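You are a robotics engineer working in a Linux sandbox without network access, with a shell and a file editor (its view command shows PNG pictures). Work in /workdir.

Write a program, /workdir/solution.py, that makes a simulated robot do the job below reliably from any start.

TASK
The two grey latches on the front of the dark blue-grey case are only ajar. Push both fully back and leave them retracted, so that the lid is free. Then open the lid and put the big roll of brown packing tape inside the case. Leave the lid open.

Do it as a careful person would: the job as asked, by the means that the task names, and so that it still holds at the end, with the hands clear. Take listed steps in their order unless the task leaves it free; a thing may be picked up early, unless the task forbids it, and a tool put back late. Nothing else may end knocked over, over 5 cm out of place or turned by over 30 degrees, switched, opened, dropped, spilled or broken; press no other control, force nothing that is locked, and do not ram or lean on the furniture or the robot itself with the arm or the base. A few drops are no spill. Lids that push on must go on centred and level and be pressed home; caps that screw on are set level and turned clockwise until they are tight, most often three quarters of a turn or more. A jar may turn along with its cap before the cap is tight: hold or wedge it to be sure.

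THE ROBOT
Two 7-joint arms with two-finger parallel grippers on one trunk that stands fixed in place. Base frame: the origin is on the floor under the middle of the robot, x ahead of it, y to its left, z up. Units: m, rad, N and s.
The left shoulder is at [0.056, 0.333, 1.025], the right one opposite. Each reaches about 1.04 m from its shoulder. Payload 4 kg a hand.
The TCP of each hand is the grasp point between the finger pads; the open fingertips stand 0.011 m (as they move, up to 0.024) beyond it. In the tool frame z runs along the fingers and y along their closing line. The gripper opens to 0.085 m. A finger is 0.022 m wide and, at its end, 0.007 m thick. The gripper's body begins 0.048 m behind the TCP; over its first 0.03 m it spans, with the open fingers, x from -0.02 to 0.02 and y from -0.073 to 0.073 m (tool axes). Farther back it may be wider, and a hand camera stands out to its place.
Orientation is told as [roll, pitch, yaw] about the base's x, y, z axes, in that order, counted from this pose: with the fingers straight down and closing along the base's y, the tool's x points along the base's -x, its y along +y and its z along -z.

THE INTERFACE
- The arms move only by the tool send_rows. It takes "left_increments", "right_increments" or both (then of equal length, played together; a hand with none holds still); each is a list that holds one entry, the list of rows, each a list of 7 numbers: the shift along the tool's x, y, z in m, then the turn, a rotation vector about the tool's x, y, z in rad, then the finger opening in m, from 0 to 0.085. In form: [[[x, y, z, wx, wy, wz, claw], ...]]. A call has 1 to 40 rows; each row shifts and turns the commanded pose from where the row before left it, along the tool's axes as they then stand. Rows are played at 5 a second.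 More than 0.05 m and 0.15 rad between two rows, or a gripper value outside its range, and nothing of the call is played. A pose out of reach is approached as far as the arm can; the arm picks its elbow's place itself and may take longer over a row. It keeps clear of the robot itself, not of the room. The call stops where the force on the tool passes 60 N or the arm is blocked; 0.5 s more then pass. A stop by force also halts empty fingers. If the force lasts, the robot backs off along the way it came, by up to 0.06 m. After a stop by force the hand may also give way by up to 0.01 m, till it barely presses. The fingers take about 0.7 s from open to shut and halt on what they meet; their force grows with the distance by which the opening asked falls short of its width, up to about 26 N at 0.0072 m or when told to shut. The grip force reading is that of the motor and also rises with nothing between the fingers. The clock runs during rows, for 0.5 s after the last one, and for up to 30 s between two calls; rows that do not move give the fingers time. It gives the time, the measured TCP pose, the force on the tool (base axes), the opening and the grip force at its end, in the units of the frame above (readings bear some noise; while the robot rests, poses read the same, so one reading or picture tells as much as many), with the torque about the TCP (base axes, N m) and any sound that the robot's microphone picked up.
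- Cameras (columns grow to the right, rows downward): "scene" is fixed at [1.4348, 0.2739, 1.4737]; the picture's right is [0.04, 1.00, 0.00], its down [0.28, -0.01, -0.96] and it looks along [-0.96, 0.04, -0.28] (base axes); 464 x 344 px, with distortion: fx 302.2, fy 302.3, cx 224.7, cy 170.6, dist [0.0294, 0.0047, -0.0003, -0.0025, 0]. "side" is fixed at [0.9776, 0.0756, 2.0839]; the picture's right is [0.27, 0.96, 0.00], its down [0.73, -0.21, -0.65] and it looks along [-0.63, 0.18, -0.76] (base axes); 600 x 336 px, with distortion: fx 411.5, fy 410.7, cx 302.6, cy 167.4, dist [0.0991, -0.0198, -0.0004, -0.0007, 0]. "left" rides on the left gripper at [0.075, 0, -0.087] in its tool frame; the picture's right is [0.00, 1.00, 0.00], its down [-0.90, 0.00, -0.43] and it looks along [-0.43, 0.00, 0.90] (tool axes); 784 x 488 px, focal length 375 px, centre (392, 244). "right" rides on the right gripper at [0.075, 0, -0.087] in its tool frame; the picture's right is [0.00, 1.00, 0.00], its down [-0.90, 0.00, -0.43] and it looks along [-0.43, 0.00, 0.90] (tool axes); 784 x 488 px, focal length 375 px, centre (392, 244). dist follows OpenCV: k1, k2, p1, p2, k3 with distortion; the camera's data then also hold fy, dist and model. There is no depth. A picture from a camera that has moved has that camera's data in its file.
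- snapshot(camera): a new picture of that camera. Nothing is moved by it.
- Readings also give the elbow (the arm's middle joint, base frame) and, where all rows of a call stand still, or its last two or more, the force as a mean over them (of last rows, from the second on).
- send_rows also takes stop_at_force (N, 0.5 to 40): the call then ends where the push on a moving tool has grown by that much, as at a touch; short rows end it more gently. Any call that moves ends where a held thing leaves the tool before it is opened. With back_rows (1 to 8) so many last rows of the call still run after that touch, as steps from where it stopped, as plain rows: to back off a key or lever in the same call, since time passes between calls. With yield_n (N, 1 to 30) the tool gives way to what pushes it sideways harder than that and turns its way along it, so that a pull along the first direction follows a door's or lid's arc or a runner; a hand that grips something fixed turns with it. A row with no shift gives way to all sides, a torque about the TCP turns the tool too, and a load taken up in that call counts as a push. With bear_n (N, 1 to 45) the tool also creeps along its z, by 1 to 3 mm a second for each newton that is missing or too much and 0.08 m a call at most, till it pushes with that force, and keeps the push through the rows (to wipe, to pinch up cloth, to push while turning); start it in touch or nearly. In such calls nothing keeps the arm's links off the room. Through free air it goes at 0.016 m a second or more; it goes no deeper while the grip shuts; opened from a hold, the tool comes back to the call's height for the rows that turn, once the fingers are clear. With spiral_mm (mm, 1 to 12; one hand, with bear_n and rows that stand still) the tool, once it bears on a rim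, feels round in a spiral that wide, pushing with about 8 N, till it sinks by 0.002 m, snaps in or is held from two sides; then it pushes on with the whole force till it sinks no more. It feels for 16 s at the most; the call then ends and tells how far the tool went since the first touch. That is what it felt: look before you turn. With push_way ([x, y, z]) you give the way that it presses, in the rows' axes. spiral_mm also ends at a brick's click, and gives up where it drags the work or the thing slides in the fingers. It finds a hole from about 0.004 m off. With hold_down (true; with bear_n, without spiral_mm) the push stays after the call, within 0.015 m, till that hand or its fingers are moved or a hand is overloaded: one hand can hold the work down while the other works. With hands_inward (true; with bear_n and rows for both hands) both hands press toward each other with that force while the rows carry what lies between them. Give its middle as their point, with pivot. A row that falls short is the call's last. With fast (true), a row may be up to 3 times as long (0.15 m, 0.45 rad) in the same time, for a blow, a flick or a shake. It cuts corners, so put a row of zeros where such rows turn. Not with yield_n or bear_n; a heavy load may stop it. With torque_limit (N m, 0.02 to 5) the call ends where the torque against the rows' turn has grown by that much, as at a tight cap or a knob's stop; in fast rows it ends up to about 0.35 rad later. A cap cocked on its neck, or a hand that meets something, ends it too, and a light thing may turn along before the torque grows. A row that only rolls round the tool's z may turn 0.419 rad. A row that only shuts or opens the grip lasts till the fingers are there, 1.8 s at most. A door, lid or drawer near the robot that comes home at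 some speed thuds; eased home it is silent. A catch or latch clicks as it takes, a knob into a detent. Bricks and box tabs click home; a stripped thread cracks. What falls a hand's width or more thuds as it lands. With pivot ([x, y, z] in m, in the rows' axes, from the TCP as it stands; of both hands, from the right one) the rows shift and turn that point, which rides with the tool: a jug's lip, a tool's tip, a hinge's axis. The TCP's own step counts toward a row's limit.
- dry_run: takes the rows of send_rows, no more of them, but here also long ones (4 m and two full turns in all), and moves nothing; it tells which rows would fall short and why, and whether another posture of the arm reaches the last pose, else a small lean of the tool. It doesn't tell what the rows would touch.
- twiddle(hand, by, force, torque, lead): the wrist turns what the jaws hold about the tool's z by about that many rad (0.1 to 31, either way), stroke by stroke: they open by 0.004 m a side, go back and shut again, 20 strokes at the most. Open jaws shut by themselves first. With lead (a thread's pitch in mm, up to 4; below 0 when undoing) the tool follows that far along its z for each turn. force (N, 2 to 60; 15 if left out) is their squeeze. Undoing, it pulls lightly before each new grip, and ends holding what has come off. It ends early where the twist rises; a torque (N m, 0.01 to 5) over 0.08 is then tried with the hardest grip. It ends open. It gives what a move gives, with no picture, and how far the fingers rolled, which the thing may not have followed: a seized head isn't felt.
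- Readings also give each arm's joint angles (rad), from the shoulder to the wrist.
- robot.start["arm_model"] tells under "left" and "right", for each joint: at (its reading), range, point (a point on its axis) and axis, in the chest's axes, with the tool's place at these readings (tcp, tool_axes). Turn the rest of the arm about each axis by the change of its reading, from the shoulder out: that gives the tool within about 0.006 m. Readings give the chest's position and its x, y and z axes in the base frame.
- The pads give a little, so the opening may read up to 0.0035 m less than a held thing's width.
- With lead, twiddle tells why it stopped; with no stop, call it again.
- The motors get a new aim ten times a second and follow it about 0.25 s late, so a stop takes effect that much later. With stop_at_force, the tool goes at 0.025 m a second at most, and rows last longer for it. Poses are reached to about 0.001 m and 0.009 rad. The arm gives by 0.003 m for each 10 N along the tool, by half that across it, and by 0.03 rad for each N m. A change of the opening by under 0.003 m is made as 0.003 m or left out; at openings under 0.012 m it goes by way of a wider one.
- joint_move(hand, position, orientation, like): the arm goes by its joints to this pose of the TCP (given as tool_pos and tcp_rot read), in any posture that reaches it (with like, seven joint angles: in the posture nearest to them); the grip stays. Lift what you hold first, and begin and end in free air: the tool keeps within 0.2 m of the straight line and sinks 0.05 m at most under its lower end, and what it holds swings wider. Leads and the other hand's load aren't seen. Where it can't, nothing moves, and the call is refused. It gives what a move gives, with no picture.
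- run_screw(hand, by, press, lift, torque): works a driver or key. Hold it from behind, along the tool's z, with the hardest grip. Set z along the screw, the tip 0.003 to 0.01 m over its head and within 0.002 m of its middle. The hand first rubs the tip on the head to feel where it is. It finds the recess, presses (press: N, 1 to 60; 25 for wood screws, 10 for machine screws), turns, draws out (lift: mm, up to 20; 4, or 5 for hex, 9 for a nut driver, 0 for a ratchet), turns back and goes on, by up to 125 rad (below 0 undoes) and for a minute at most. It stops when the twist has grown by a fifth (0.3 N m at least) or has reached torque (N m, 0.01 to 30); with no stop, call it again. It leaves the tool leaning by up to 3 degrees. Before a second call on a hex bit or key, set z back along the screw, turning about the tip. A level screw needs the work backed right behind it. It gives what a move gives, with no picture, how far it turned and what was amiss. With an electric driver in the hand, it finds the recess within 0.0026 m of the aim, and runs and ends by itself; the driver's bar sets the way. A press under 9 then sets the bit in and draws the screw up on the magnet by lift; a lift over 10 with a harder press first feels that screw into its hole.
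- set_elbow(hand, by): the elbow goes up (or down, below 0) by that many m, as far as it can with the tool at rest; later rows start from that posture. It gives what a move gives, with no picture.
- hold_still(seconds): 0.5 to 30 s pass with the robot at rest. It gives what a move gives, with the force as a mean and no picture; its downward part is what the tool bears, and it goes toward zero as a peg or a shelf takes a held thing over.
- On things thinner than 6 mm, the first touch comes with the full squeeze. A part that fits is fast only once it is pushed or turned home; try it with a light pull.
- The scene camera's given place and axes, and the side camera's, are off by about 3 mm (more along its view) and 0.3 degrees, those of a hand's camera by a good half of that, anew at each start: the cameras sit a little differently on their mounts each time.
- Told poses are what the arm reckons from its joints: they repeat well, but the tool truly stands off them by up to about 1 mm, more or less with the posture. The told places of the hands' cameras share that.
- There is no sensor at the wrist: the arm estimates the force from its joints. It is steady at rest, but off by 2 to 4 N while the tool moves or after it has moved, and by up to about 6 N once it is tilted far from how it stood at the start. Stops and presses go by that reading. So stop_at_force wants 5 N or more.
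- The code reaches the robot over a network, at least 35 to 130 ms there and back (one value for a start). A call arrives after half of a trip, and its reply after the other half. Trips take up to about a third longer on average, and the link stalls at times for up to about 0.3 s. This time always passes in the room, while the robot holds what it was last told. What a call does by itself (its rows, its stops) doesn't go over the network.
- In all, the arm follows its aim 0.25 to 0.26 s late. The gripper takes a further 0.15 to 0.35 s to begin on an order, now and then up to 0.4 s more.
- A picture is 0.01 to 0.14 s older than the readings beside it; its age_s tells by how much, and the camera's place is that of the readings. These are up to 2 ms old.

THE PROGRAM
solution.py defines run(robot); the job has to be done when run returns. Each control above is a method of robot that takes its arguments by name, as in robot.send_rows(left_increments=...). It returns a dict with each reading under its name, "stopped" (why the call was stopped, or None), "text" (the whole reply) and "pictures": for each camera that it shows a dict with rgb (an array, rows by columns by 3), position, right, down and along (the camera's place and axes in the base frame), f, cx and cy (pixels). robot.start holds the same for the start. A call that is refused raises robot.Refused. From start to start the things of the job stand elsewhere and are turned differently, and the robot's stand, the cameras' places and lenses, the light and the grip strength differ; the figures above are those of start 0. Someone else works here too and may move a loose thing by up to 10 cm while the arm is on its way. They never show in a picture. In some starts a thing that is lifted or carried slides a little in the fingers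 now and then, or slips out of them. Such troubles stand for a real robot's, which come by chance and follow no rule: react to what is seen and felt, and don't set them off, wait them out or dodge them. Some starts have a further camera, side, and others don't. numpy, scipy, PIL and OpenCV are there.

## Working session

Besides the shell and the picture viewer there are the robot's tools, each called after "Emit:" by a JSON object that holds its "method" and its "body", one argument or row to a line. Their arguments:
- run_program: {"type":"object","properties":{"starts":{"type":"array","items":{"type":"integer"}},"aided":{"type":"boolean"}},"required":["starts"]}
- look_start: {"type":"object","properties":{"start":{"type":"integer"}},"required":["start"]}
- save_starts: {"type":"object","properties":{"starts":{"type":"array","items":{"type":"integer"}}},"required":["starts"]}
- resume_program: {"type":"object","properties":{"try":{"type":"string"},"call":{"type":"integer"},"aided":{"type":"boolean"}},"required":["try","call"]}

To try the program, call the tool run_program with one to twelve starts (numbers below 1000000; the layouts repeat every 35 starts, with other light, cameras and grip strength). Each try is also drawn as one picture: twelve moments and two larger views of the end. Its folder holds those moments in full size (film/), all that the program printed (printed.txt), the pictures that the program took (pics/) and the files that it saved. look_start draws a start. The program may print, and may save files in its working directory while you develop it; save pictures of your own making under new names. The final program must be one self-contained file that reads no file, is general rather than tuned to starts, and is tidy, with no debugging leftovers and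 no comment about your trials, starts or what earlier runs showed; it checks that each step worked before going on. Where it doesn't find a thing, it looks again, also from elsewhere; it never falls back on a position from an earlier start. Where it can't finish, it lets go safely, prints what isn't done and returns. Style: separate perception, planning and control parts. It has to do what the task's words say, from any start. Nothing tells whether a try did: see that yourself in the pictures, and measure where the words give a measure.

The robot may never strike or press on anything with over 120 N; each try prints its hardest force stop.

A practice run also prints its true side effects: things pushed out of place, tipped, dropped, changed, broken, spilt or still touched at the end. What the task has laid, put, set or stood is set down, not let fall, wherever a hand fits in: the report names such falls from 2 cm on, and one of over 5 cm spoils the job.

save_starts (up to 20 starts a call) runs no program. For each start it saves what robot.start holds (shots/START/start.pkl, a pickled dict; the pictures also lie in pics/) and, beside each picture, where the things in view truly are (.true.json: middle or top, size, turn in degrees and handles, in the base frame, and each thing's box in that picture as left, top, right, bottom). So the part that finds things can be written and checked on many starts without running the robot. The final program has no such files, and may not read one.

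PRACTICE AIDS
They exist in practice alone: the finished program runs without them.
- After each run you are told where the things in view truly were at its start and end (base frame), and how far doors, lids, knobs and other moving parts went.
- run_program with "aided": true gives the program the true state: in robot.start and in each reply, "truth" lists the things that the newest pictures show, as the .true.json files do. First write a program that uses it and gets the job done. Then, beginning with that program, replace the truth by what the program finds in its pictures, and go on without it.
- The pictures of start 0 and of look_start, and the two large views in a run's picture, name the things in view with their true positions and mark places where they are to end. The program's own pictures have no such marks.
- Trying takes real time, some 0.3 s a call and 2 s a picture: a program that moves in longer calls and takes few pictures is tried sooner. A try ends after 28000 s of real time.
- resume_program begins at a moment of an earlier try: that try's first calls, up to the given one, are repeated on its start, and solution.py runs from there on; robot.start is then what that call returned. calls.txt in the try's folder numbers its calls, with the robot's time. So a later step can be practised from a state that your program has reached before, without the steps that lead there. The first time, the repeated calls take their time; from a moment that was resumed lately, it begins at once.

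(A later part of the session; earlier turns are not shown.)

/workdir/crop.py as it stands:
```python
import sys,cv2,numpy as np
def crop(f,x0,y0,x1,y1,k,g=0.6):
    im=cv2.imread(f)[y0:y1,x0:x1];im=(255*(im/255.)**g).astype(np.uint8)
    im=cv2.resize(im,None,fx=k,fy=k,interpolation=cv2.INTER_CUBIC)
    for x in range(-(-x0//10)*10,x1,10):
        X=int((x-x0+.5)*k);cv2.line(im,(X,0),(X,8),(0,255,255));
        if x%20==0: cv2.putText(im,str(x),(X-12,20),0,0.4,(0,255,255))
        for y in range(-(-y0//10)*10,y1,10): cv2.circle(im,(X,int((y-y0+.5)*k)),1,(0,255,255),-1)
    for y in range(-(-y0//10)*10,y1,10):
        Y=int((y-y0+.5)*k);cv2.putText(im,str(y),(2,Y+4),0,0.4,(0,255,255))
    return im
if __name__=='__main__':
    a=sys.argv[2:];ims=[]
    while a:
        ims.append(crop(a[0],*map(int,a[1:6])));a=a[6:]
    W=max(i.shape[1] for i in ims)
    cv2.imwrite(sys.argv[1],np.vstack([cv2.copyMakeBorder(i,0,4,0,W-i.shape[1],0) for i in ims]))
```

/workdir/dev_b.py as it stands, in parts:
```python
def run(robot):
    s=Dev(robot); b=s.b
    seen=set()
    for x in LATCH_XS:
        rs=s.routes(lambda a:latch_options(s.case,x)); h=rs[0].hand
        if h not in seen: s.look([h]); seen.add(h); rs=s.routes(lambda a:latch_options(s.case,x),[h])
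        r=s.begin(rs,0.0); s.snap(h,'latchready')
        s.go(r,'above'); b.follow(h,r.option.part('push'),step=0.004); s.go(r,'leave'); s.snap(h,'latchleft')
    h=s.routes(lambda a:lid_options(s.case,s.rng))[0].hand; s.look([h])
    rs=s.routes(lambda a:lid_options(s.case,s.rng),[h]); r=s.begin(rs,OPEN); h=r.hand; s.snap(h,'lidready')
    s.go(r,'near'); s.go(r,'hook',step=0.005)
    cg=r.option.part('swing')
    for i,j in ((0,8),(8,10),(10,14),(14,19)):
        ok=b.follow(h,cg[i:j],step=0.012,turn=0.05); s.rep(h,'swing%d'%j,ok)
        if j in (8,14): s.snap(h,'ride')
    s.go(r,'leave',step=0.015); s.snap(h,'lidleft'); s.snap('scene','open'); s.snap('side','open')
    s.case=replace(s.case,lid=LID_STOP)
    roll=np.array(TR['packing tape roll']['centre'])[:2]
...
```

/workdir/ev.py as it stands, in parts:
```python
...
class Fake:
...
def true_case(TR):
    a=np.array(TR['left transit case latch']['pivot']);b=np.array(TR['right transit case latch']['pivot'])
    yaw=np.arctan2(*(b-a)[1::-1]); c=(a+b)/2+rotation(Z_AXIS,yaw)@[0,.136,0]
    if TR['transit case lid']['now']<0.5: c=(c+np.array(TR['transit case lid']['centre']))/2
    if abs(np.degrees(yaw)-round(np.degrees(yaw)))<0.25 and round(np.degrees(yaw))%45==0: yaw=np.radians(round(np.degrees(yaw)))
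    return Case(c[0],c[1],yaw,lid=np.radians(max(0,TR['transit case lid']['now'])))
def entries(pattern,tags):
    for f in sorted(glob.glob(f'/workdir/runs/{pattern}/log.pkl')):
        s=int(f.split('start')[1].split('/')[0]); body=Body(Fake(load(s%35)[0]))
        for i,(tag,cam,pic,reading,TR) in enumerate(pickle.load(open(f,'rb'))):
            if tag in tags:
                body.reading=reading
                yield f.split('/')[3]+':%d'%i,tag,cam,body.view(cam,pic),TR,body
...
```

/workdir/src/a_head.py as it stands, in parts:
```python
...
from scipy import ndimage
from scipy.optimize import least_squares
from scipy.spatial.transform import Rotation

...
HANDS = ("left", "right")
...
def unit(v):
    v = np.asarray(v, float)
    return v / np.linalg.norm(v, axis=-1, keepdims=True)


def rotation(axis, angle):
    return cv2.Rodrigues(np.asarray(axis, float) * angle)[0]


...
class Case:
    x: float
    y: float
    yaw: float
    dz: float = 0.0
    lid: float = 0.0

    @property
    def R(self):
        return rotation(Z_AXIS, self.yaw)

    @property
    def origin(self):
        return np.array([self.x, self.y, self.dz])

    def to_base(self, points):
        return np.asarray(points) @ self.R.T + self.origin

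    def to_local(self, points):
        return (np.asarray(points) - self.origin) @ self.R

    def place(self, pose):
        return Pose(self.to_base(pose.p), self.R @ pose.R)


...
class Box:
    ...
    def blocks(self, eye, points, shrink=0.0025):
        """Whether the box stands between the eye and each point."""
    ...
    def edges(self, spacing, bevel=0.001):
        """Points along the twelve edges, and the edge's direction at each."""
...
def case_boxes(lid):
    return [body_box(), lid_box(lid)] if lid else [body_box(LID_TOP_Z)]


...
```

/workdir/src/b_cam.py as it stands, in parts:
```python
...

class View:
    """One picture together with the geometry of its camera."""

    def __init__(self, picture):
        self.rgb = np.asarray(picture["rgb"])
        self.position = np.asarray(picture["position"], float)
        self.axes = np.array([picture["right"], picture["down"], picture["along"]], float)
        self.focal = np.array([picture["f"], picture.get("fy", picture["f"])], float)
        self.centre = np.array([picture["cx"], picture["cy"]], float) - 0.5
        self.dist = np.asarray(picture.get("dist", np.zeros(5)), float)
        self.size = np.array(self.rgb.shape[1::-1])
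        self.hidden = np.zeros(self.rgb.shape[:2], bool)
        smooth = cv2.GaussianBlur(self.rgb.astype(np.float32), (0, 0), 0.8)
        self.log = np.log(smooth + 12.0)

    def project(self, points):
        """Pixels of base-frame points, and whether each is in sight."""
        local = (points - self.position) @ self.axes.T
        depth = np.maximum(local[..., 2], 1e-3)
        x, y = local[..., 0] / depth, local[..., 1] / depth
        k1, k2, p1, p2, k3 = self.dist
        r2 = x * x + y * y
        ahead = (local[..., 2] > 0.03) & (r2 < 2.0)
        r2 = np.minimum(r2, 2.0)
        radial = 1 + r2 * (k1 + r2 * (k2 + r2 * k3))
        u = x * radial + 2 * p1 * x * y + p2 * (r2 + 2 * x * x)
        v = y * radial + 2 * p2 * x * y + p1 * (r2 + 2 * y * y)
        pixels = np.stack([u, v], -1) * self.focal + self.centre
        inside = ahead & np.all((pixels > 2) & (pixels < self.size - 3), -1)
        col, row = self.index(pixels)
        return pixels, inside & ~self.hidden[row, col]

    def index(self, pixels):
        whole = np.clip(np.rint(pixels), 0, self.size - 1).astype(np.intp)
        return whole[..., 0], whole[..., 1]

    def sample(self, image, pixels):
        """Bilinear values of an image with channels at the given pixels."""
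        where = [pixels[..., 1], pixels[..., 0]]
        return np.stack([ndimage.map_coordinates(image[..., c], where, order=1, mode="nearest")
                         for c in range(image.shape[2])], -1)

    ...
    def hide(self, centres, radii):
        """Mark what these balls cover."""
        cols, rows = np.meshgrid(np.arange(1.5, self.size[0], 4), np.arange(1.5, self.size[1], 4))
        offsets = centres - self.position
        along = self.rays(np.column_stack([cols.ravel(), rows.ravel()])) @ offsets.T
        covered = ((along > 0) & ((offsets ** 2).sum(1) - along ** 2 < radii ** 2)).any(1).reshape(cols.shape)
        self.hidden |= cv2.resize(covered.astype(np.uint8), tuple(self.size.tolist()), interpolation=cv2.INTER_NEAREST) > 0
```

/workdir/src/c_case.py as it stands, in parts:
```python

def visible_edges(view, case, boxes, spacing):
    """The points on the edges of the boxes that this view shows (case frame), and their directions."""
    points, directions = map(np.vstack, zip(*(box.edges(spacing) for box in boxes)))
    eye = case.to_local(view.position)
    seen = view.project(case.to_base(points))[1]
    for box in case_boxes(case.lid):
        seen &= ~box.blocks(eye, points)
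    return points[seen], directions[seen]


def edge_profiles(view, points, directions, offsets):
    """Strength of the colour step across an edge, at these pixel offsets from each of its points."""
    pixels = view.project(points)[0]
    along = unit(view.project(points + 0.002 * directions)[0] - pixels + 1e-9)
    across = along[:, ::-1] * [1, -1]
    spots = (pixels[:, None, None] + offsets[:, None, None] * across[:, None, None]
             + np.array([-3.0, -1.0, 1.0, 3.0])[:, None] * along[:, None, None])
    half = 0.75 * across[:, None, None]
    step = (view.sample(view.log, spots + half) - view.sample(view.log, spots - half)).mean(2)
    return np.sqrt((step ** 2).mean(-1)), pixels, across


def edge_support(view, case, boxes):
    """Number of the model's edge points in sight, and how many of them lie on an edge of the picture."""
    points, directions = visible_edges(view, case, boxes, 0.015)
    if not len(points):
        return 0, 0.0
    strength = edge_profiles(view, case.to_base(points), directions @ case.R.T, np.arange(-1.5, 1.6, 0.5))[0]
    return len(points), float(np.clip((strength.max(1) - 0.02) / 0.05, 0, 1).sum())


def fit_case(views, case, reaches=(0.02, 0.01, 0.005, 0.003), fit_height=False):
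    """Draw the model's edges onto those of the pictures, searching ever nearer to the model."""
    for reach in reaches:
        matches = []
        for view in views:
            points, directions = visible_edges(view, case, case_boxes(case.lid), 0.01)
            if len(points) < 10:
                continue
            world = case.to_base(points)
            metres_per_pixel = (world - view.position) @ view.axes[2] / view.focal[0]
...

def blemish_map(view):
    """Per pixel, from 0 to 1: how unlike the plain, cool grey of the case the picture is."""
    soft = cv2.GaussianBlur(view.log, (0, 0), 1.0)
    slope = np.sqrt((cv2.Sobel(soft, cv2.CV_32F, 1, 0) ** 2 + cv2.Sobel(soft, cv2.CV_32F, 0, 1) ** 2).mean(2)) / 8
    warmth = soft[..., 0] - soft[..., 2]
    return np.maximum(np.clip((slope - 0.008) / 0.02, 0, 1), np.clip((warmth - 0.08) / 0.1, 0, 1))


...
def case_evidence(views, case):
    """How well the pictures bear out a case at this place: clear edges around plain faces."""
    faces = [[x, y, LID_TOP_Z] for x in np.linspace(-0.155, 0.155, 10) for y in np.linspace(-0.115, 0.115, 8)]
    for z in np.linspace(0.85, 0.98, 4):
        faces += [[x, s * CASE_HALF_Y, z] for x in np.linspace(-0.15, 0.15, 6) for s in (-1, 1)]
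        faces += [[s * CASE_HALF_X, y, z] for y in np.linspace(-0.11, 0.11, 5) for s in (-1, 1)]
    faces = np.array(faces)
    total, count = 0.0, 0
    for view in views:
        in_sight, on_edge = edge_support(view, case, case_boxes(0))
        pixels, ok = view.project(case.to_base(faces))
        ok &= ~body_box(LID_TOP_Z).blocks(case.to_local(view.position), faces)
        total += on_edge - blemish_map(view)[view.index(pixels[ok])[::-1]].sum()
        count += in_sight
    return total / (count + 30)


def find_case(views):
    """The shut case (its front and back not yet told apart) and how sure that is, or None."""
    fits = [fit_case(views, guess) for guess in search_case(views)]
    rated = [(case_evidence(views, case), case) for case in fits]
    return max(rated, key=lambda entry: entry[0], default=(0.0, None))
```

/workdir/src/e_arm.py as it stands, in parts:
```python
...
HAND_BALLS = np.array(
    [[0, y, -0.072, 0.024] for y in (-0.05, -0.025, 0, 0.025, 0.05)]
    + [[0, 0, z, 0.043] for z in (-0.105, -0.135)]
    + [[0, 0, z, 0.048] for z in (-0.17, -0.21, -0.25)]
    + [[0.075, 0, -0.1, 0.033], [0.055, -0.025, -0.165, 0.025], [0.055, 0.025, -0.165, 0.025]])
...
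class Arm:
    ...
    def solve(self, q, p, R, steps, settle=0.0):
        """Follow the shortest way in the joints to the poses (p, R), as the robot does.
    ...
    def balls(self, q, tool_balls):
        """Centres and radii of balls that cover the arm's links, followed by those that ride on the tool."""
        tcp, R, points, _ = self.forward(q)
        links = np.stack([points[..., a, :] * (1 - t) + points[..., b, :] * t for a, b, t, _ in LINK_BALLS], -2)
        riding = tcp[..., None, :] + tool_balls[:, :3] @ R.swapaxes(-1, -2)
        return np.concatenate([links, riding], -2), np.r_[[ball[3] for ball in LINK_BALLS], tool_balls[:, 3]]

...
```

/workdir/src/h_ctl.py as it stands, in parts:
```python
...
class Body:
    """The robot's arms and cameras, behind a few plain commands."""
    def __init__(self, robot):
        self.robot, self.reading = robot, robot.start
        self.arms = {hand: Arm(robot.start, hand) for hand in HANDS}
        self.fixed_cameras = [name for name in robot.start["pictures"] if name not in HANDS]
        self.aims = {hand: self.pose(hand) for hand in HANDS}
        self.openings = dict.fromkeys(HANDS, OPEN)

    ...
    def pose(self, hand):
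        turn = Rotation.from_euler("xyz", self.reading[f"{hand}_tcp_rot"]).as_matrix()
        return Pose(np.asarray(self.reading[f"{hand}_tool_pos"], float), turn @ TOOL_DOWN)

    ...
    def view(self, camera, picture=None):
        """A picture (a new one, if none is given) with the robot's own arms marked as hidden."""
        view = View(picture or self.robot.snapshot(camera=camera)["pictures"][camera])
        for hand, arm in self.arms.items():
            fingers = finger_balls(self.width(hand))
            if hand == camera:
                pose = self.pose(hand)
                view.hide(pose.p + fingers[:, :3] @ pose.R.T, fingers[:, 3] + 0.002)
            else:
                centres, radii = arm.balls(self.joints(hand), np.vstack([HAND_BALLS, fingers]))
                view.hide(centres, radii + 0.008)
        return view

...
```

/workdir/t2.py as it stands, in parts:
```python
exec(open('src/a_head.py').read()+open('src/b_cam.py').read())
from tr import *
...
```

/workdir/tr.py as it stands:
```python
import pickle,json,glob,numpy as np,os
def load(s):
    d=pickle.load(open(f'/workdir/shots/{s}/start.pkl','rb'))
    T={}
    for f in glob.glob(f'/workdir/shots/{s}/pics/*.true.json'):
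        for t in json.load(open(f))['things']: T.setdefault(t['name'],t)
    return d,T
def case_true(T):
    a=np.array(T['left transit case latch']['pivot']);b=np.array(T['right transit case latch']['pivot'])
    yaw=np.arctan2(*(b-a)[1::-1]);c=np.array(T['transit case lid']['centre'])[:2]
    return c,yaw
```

View /workdir/v/a.png

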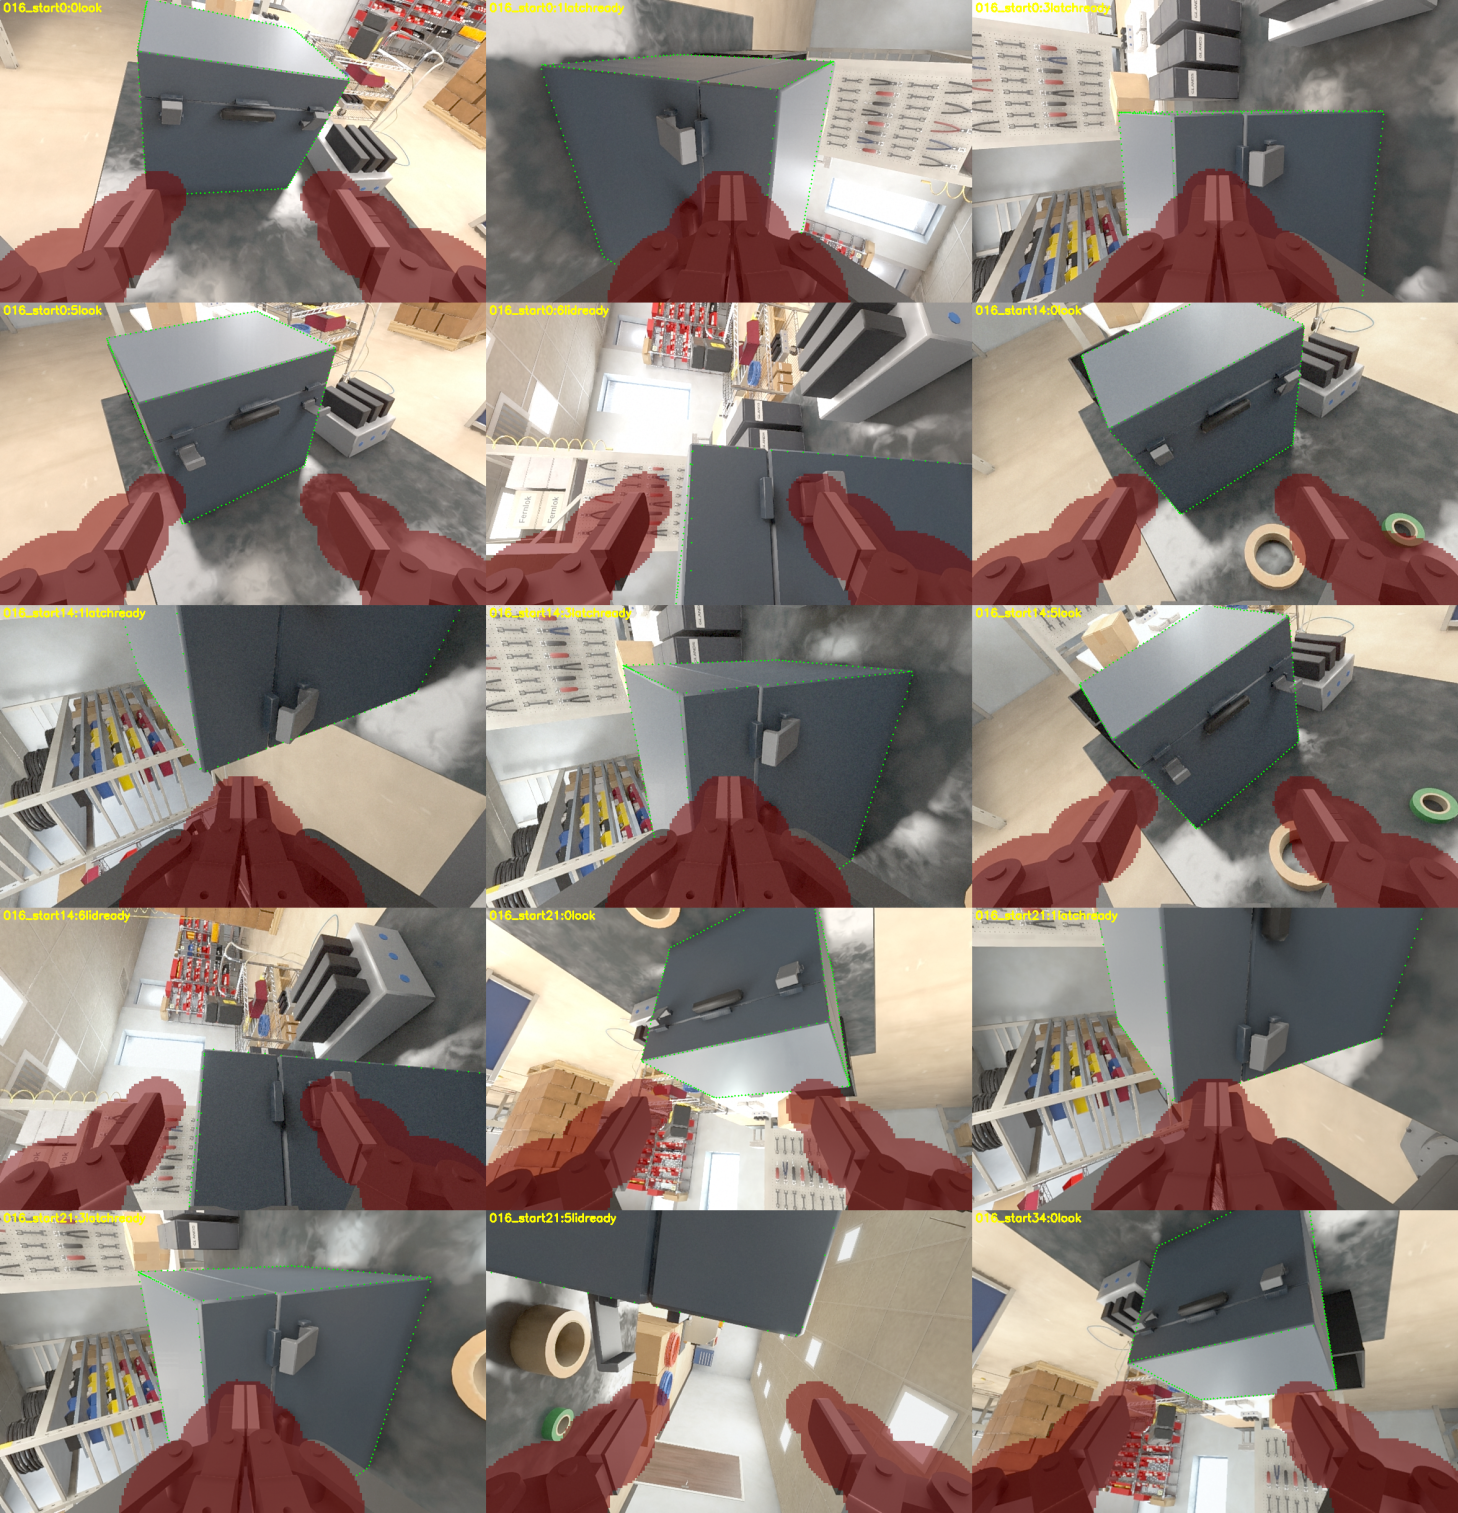

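```bash
cd /workdir && python3 - <<'EOF'
s=open('src/b_cam.py').read()
s=s.replace('''class View:
    """One picture together with the geometry of its camera."""

    def __init__(self, picture):
        self.rgb = np.asarray(picture["rgb"])
        self.position = np.asarray(picture["position"], float)
        self.axes = np.array([picture["right"], picture["down"], picture["along"]], float)
''','''class Mount:
    """How a camera truly sits, against its told place: a shift and a turn in its own axes."""

    def __init__(self, on_hand):
        self.spread = np.array([0.0025, 0.0025, 0.004, 0.0045, 0.0045, 0.0045]) * (0.55 if on_hand else 1.0)
        self.error = np.zeros(6)


class View:
    """One picture together with the geometry of its camera."""

    def __init__(self, picture, mount):
        self.rgb, self.mount = np.asarray(picture["rgb"]), mount
        self.told_position = np.asarray(picture["position"], float)
        self.told_axes = np.array([picture["right"], picture["down"], picture["along"]], float)
''')
s=s.replace('''    def project(self''','''    @property
    def position(self):
        return self.told_position + self.mount.error[:3] @ self.told_axes

    @property
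    def axes(self):
        return rotation(self.mount.error[3:], -1.0) @ self.told_axes

    def project(self''')
open('src/b_cam.py','w').write(s)

s=open('src/c_case.py').read()
a=s.index('def visible_edges'); b=s.index('def blemish_map')
new='''def visible_edges(view, case, boxes, spacing):
    """The points on the edges of these boxes of the case that the view shows, and the edges' directions."""
    points, directions = map(np.vstack, zip(*(box.edges(spacing) for box in boxes)))
    eye = case.to_local(view.position)
    seen = view.project(case.to_base(points))[1]
    for box in case_boxes(case.lid) + boxes:
        seen &= ~box.blocks(eye, points)
    return case.to_base(points[seen]), directions[seen] @ case.R.T


def case_outline(view, case):
    return visible_edges(view, case, case_boxes(case.lid), 0.01)


def edge_profiles(view, points, directions, offsets):
    """Strength of the colour step across an edge at these pixel offsets from each of its points."""
    pixels = view.project(points)[0]
    along = unit(view.project(points + 0.002 * directions)[0] - pixels + 1e-9)
    across = along[:, ::-1] * [1, -1]
    spots = (pixels[:, None, None] + offsets[..., None, None] * across[:, None, None]
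             + np.array([-3.0, -1.0, 1.0, 3.0])[:, None] * along[:, None, None])
    half = 0.75 * across[:, None, None]
    step = (view.sample(view.log, spots + half) - view.sample(view.log, spots - half)).mean(2)
    return np.sqrt((step ** 2).mean(-1)), across


def edge_support(view, points, directions, slack=0.0):
    """How many of the points lie on an edge of the picture, or within slack (m) of one."""
    if not len(points):
        return 0.0
    span = np.maximum(1.5, slack * view.focal[0] / np.linalg.norm(points - view.position, axis=1))
    strength = edge_profiles(view, points, directions, span[:, None] * np.linspace(-1, 1, 9))[0]
    return float(np.clip((strength.max(1) - 0.02) / 0.05, 0, 1).sum())


def match_edges(view, points, directions, reach):
    """For each point, the clearest edge of the picture within reach (m) of it.

    Gives the gap to that edge (m), how the gap shrinks as the point moves (camera axes),
    the size of a pixel at the point, and the trust in the match."""
    local = (points - view.position) @ view.axes.T
    pixel = local[:, 2] / view.focal[0]
    shares = np.linspace(-1, 1, 41)
    span = np.clip(reach / pixel, 2.5, 30)
    strength, across = edge_profiles(view, points, directions, span[:, None] * shares)
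    best = (strength * np.exp(-0.7 * shares ** 2)).argmax(1)
    trust = np.clip((strength[np.arange(len(best)), best] - 0.015) / 0.06, 0, 1) * (np.abs(shares[best]) < 1)
    slope = np.column_stack([across, -(across * local[:, :2]).sum(1) / local[:, 2]])
    return shares[best] * span * pixel, slope, pixel, trust


def fit_edges(views, place, outline, reaches, calibrate=False):
    """Move a thing on the table till its outline lies on the pictures' edges, searching ever nearer.

    With calibrate, the mounts of the cameras are corrected along with it."""
    mounts = list(dict.fromkeys(view.mount for view in views)) if calibrate else []
    prior = np.concatenate([[0.02, 0.02, 0.1]] + [mount.spread for mount in mounts]) ** -2.0
    for reach in reaches:
        matches = []
        for view in views:
            points, directions = outline(view, place)
            if len(points) < 8:
                continue
            gap, slope, pixel, trust = match_edges(view, points, directions, reach)
            pull = slope @ view.axes
            by_mount = -np.column_stack([slope, np.cross((points - view.position) @ view.axes.T, slope)])
            J = np.column_stack([pull[:, :2], np.cross(points - place.origin, pull)[:, 2]]
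                                + [by_mount * (mount is view.mount) for mount in mounts])
            matches.append((J, gap, np.hypot(0.4 * pixel, 0.0006), trust))
        if not matches:
            break
        J, gap, noise, trust = map(np.concatenate, zip(*matches))
        known = np.concatenate([np.zeros(3)] + [mount.error for mount in mounts])
        step = np.zeros(len(prior))
        for tolerance in np.geomspace(reach, reach / 5, 8):
            weight = trust / (8 * noise ** 2) / (1 + ((gap - J @ step) / np.maximum(tolerance, noise)) ** 2) ** 2
            step = np.linalg.solve((J.T * weight) @ J + np.diag(prior), (J.T * weight) @ gap - prior * known)
        place = replace(place, x=place.x + step[0], y=place.y + step[1], yaw=place.yaw + step[2])
        for mount, change in zip(mounts, step[3:].reshape(-1, 6)):
            mount.error += change
    return place


'''
s=s[:a]+new+s[b:]
s=s.replace('''        in_sight, on_edge = edge_support(view, case, case_boxes(0))
''','''        points, directions = visible_edges(view, case, case_boxes(0), 0.015)
''').replace('''total += on_edge - blemish''','''total += edge_support(view, points, directions, 0.002) - blemish''').replace("count += in_sight","count += len(points)")
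s=s.replace("fit_case(views, guess)","fit_edges(views, guess, case_outline, (0.02, 0.01, 0.005, 0.003))")
open('src/c_case.py','w').write(s)

s=open('src/h_ctl.py').read()
s=s.replace('''        self.aims = {''','''        self.mounts = {name: Mount(name in HANDS) for name in (*HANDS, *self.fixed_cameras)}
        self.aims = {''')
s=s.replace('''["pictures"][camera])''','''["pictures"][camera], self.mounts[camera])''')
s=s.replace('''                pose = self.pose(hand)
                view.hide(pose.p + fingers[:, :3] @ pose.R.T, fingers[:, 3] + 0.002)''','''                pose, balls = self.pose(hand), np.vstack([fingers, HAND_BALLS[:5]])
                view.hide(pose.p + balls[:, :3] @ pose.R.T, balls[:, 3] + 0.002)''')
open('src/h_ctl.py','w').write(s)
s=open('src/a_head.py').read()
s=s.replace("from scipy.optimize import least_squares\n","")
open('src/a_head.py','w').write(s)
s=open('ev.py').read()
s=s.replace("body=Body(Fake(load(s%35)[0]))","""body=Body(Fake(load(s%35)[0])); body.first=first_views(f[:-8],body)""")
s=s.replace("def entries(","""def first_views(folder,body):
    import json
    out=[]
    for c in ('scene','side'):
        p=json.load(open(f'{folder}/pics/000_{c}.json')); p['rgb']=cv2.imread(f'{folder}/pics/000_{c}.png')[...,::-1].copy()
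        out.append(body.view(c,p))
    return out
def entries(""")
open('ev.py','w').write(s)
EOF
cat runs/016_start0/pics/000_scene.json | head -c 600; echo
cat > e1.py <<'EOF'
exec(open('ev.py').read())
last=None;E=[]
NC=int(sys.argv[1])
for name,tag,cam,v,TR,b in entries('01[26]*',('look','latchready','latchleft','lidready')):
    K=true_case(TR)
    if b is not last:
        last=b; views=b.first[:NC]; t=time.time(); ev,F=find_case(views)
        if np.cos(F.yaw-K.yaw)<0: F=replace(F,yaw=F.yaw-np.pi)
        print('\n'+name[:12],'%.2f'%ev,(K.to_local(F.origin))[:2]*1e3,end=' ');seen=0
    if tag=='look' and seen: continue
    seen=1; views.append(v)
    F=fit_edges(views,F,case_outline,(0.03,0.02,0.01,0.005,0.003) if tag=='look' else (0.006,0.004,0.003),True)
    p=np.array([[-.13,-.135,1.05],[.13,-.135,1.05]]); e=(K.to_local(F.to_base(p))-p)*1e3
    print('|',tag[:6],'%.1f %.1f %.1f'%(e[0,0],e[0,1],e[1,1]),end=' ')
    if tag=='lidready': E.append([e[0,0],e[0,1],e[1,1]])
print('\n',np.mean(E,0),np.std(E,0))
EOF
python3 e1.py 2; python3 e1.py 1
```

```text
{"position": [1.4348, 0.2739, 1.4737], "right": [0.0396, 0.9992, 0.0], "down": [0.2756, -0.0109, -0.9612], "along": [-0.9605, 0.0381, -0.2758], "f": 302.2, "cx": 224.7, "cy": 170.6, "fy": 302.3, "dist": [0.0294, 0.0047, -0.0003, -0.0025, 0], "model": "radial", "age_s": 0.061}

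012_start14: 0.75 [ 4.  -1.3] | look 2.0 1.3 2.9 | latchr 1.5 1.2 2.8 | latchl 1.2 1.2 2.6 | latchr 0.6 1.2 1.9 | latchl 0.7 1.3 1.9 | lidrea 0.8 2.7 3.4 
012_start21: 0.78 [1.5 4.2] | look 0.1 1.9 1.4 | latchr 0.7 0.5 -0.0 | latchl 0.6 0.3 -0.3 | latchr 0.4 0.4 -0.2 | latchl 0.4 0.3 -0.3 | lidrea 0.6 0.5 0.0 
012_start28: 0.78 [0.1 2.5] | look -3.0 1.7 0.7 | latchr -0.6 0.1 0.4 | latchl -0.8 0.3 0.5 | latchr -0.7 0.9 0.2 | latchl -0.5 0.9 0.2 | lidrea -0.7 0.7 -0.2 
012_start34: 0.81 [4.6 3.8] | look -1.3 1.2 0.1 | latchr -1.2 1.7 2.1 | latchl -0.8 2.1 2.6 | latchr -0.4 3.0 3.5 | latchl -0.4 3.3 3.7 | lidrea -0.4 2.9 3.5 
012_start7:0 0.72 [-1.7  3.3] | look 0.3 3.5 2.0 | latchr 0.5 2.8 2.3 | latchl 0.5 3.1 2.6 | latchr 0.3 2.7 2.0 | latchl 0.3 2.6 1.9 | lidrea 0.4 2.9 2.2 
016_start0:0 0.72 [0.5 1.9] | look -1.5 -1.0 -1.4 | latchr -1.6 0.5 0.9 | latchl -1.2 0.9 1.3 | latchr -0.9 1.2 1.4 | latchl -0.9 1.2 1.3 | lidrea -1.0 1.2 1.3 
016_start14: 0.75 [ 4.  -1.3] | look 1.9 1.2 3.0 | latchr 1.4 1.4 2.8 | latchl 1.2 1.4 2.6 | latchr 0.5 1.5 1.9 | latchl 0.5 1.3 1.7 | lidrea 0.7 2.8 3.3 
016_start21: 0.78 [1.5 4.2] | look -0.1 2.1 1.7 | latchr 0.6 0.7 0.2 | latchl 0.6 0.7 0.2 | latchr 0.4 0.8 -0.0 | latchl 0.3 0.7 -0.1 | lidrea 0.4 0.8 -0.1 
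016_start34: 0.81 [4.6 3.8] | look 1.8 0.7 1.0 | latchr -0.4 2.2 2.9 | latchl -0.4 2.2 3.0 | latchr -0.0 3.1 3.5 | latchl -0.1 3.0 3.4 | lidrea -0.2 3.1 3.3 
 [0.1 2.  1.9] [0.6 1.  1.5]

012_start14: 0.64 [ 6.2 -4.7] | look 2.1 2.1 3.1 | latchr 1.4 1.7 3.0 | latchl 1.1 1.6 2.8 | latchr 0.6 1.5 2.0 | latchl 0.7 1.6 2.1 | lidrea 0.9 3.0 3.6 
012_start21: 0.69 [0.3 7.7] | look -0.5 0.7 0.2 | latchr 0.5 0.4 -0.2 | latchl 0.5 0.2 -0.5 | latchr 0.3 0.2 -0.4 | latchl 0.3 0.2 -0.4 | lidrea 0.5 0.4 -0.1 
012_start28: 0.68 [-6.2  9.2] | look -4.4 1.8 -0.2 | latchr -2.0 1.3 -0.1 | latchl -0.9 0.2 0.4 | latchr -0.9 1.0 0.1 | latchl -1.1 1.4 0.2 | lidrea -0.9 0.9 -0.1 
012_start34: 0.77 [1.1 7.5] | look -2.9 0.4 -1.3 | latchr -1.3 1.4 1.9 | latchl -0.8 1.9 2.6 | latchr -0.4 2.9 3.5 | latchl -0.4 3.1 3.7 | lidrea -0.4 2.8 3.5 
012_start7:0 0.59 [-2.8 -6.7] | look 0.6 3.0 2.5 | latchr 0.6 2.9 2.6 | latchl 0.6 3.2 2.9 | latchr 0.4 2.7 2.1 | latchl 0.4 2.6 1.9 | lidrea 0.5 2.9 2.3 
016_start0:0 0.57 [  3.7 -11.2] | look -1.6 -1.3 -1.5 | latchr -1.5 0.5 1.0 | latchl -1.1 0.9 1.4 | latchr -0.9 1.2 1.4 | latchl -0.9 1.1 1.3 | lidrea -1.0 1.2 1.3 
016_start14: 0.64 [ 6.2 -4.7] | look 2.0 1.9 3.4 | latchr 1.3 1.9 3.1 | latchl 1.1 1.9 2.9 | latchr 0.5 1.8 2.1 | latchl 0.5 1.6 1.9 | lidrea 0.6 3.0 3.3 
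016_start21: 0.69 [0.3 7.7] | look -0.6 1.1 0.7 | latchr 0.5 0.6 0.0 | latchl 0.6 0.6 0.0 | latchr 0.3 0.6 -0.2 | latchl 0.2 0.6 -0.3 | lidrea 0.3 0.8 -0.2 
016_start34: 0.77 [1.1 7.5] | look 0.4 -0.5 -0.0 | latchr -0.5 1.9 2.8 | latchl -0.4 2.1 3.0 | latchr -0.0 2.9 3.6 | latchl -0.1 2.9 3.4 | lidrea -0.2 3.0 3.3 
 [0.  2.  1.9] [0.7 1.1 1.6]
```

```bash
cd /workdir && cat > e2.py <<'EOF'
exec(open('ev.py').read())
runs={}
for name,tag,cam,v,TR,b in entries('01[26]*',('look','latchready','latchleft','lidready')):
    runs.setdefault(name.split(':')[0],[true_case(TR),b,list(b.first)])[2].append(v)
names=['front-top','back-top','front-bot','front-vert(x)','side-top','side-bot']
for n,(K,b,views) in runs.items():
    F=fit_edges(views,K,case_outline,(0.006,0.004,0.003,0.003),True)
    out={}
    for v in views[2:]:
        P,D=case_outline(v,F)
        if len(P)<8: continue
        gap,slope,pixel,trust=match_edges(v,P,D,0.004); L=F.to_local(P); d=np.abs(D@F.R).argmax(1); pull=slope@v.axes@F.R
        outw=np.sign(L-[0,0,.95]); outw[np.arange(len(d)),d]=0
        k=(pull*outw).sum(1)
        for i in range(len(P)):
            if trust[i]>.5:
                key=('xyz'[d[i]],)+tuple(outw[i].astype(int)); out.setdefault(key,[]).append((gap[i]*np.sign(k[i])*1e3,abs(k[i])))
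    print(n,(K.to_local(F.origin))[:2]*1e3,{c:(m.error*[1e3,1e3,1e3,57,57,57]).round(1).tolist() for c,m in b.mounts.items() if c in HANDS and m.error.any()})
    print('    ',' '.join('%s%+d%+d%+d:%.1f(%.1f)'%(*k,*np.median(g,0)) for k,g in sorted(out.items()) if len(g)>12))
EOF
python3 e2.py; ls runs/016_start0/pics/*_left.png | head -3; python3 crop.py v/a.png $(ls runs/016_start0/pics/*_left.png | sed -n 3p) 260 80 580 280 4
```

```text
012_start14 [0.4 3. ] {'right': [-0.2, -0.1, 0.3, -0.2, -0.0, 0.1]}
     x+0-1-1:0.0(1.6) x+0-1+1:-0.8(0.6) x+0+1+1:0.0(1.2) y-1+0+1:0.2(1.3) y+1+0-1:0.2(1.2) y+1+0+1:0.2(1.1) z-1-1+0:-0.2(1.4) z+1-1+0:-0.6(1.3) z+1+1+0:0.1(1.2)
012_start21 [0.8 0.2] {'left': [1.1, 1.4, -0.5, -0.1, 0.1, -0.0], 'right': [-1.2, -0.7, 0.2, -0.0, -0.0, -0.1]}
     x+0-1-1:0.0(1.6) x+0-1+1:-0.4(0.6) x+0+1+1:-0.2(1.2) y-1+0-1:-1.2(1.1) y-1+0+1:0.2(1.4) y+1+0-1:0.0(1.2) y+1+0+1:1.2(0.4) z-1-1+0:0.0(1.4) z-1+1+0:0.2(1.1) z+1-1+0:-0.2(0.8) z+1+1+0:0.0(1.1)
012_start28 [-0.3  0.3] {'left': [0.4, -0.8, 0.6, 0.1, 0.1, 0.1], 'right': [0.4, -0.3, 3.0, -0.1, -0.2, -0.0]}
     x+0-1-1:0.0(1.6) x+0-1+1:-0.2(0.7) x+0+1+1:0.0(1.2) y-1+0-1:-1.3(1.1) y-1+0+1:0.6(1.3) y+1+0-1:0.1(1.0) y+1+0+1:0.4(0.9) z-1-1+0:0.0(1.4) z-1+1+0:0.4(1.1) z+1-1+0:-0.2(1.0) z+1+1+0:0.2(1.0)
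012_start34 [-0.7  3.2] {'left': [0.2, -1.9, -1.0, 0.1, 0.0, -0.1], 'right': [2.1, 0.7, 3.8, 0.0, 0.1, 0.1]}
     x+0-1-1:0.0(1.6) x+0-1+1:0.0(0.6) x+0+1+1:0.2(1.2) y-1+0-1:-0.4(1.2) y-1+0+1:0.6(0.4) y+1+0-1:-0.2(1.0) y+1+0+1:-0.5(1.0) z-1-1+0:0.0(0.8) z-1+1+0:0.4(1.2) z+1-1+0:0.2(1.0) z+1+1+0:1.4(1.0)
012_start7 [0.6 2.4] {'left': [-1.3, 0.5, 1.4, -0.0, 0.1, 0.1]}
     x+0-1-1:0.0(1.5) x+0-1+1:-0.2(0.7) x+0+1+1:0.0(1.2) y-1+0-1:0.0(1.2) y-1+0+1:0.0(0.4) y+1+0+1:0.2(1.3) z-1-1+0:-0.1(0.8) z-1+1+0:0.0(1.1) z+1-1+0:0.0(1.4)
016_start0 [-1.2  1.5] {'left': [-1.2, -0.7, 4.4, 0.1, 0.1, 0.0]}
     x+0-1-1:0.0(1.6) x+0-1+1:-2.4(0.6) x+0+1+1:0.1(1.2) y-1+0-1:0.0(1.2) y-1+0+1:0.0(0.3) y+1+0-1:-0.2(1.0) y+1+0+1:0.4(1.1) z-1-1+0:0.0(0.8) z-1+1+0:0.6(1.2) z+1-1+0:-0.4(1.3) z+1+1+0:0.4(1.0)
016_start14 [0.5 3.1] {'right': [-0.1, -0.4, 0.2, -0.2, -0.0, 0.2]}
     x+0-1-1:0.0(1.5) x+0-1+1:-0.2(0.4) x+0+1+1:-0.3(1.2) y-1+0+1:0.4(1.3) y+1+0-1:0.2(1.2) y+1+0+1:0.0(1.0) z-1-1+0:-0.2(1.4) z+1-1+0:-0.4(1.3) z+1+1+0:0.4(1.1)
016_start21 [0.8 0.4] {'left': [0.5, 0.7, -0.2, -0.0, 0.0, -0.0], 'right': [-0.9, -0.5, 0.3, -0.0, -0.1, -0.1]}
     x+0-1-1:0.0(1.6) x+0-1+1:0.0(0.6) x+0+1+1:-0.2(1.2) y-1+0-1:0.0(1.2) y-1+0+1:0.0(1.4) y+1+0-1:-0.2(1.2) y+1+0+1:1.2(0.4) z-1-1+0:-0.2(1.4) z-1+1+0:0.6(1.2) z+1-1+0:-0.2(0.8) z+1+1+0:-0.2(1.2)
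016_start34 [-0.4  3.2] {'left': [-0.7, 0.2, 1.9, -0.1, -0.1, -0.0], 'right': [2.4, 0.6, 4.0, 0.0, 0.0, 0.2]}
     x+0-1-1:0.0(1.6) x+0-1+1:-0.4(0.6) x+0+1+1:0.2(1.2) y-1+0-1:-0.2(1.2) y-1+0+1:0.4(0.4) y+1+0-1:-0.4(1.0) y+1+0+1:0.1(1.0) z-1-1+0:0.0(0.8) z-1+1+0:0.4(1.2) z+1-1+0:0.2(1.0) z+1+1+0:0.8(1.0)
runs/016_start0/pics/000_left.png
runs/016_start0/pics/007_left.png
runs/016_start0/pics/012_left.png
```

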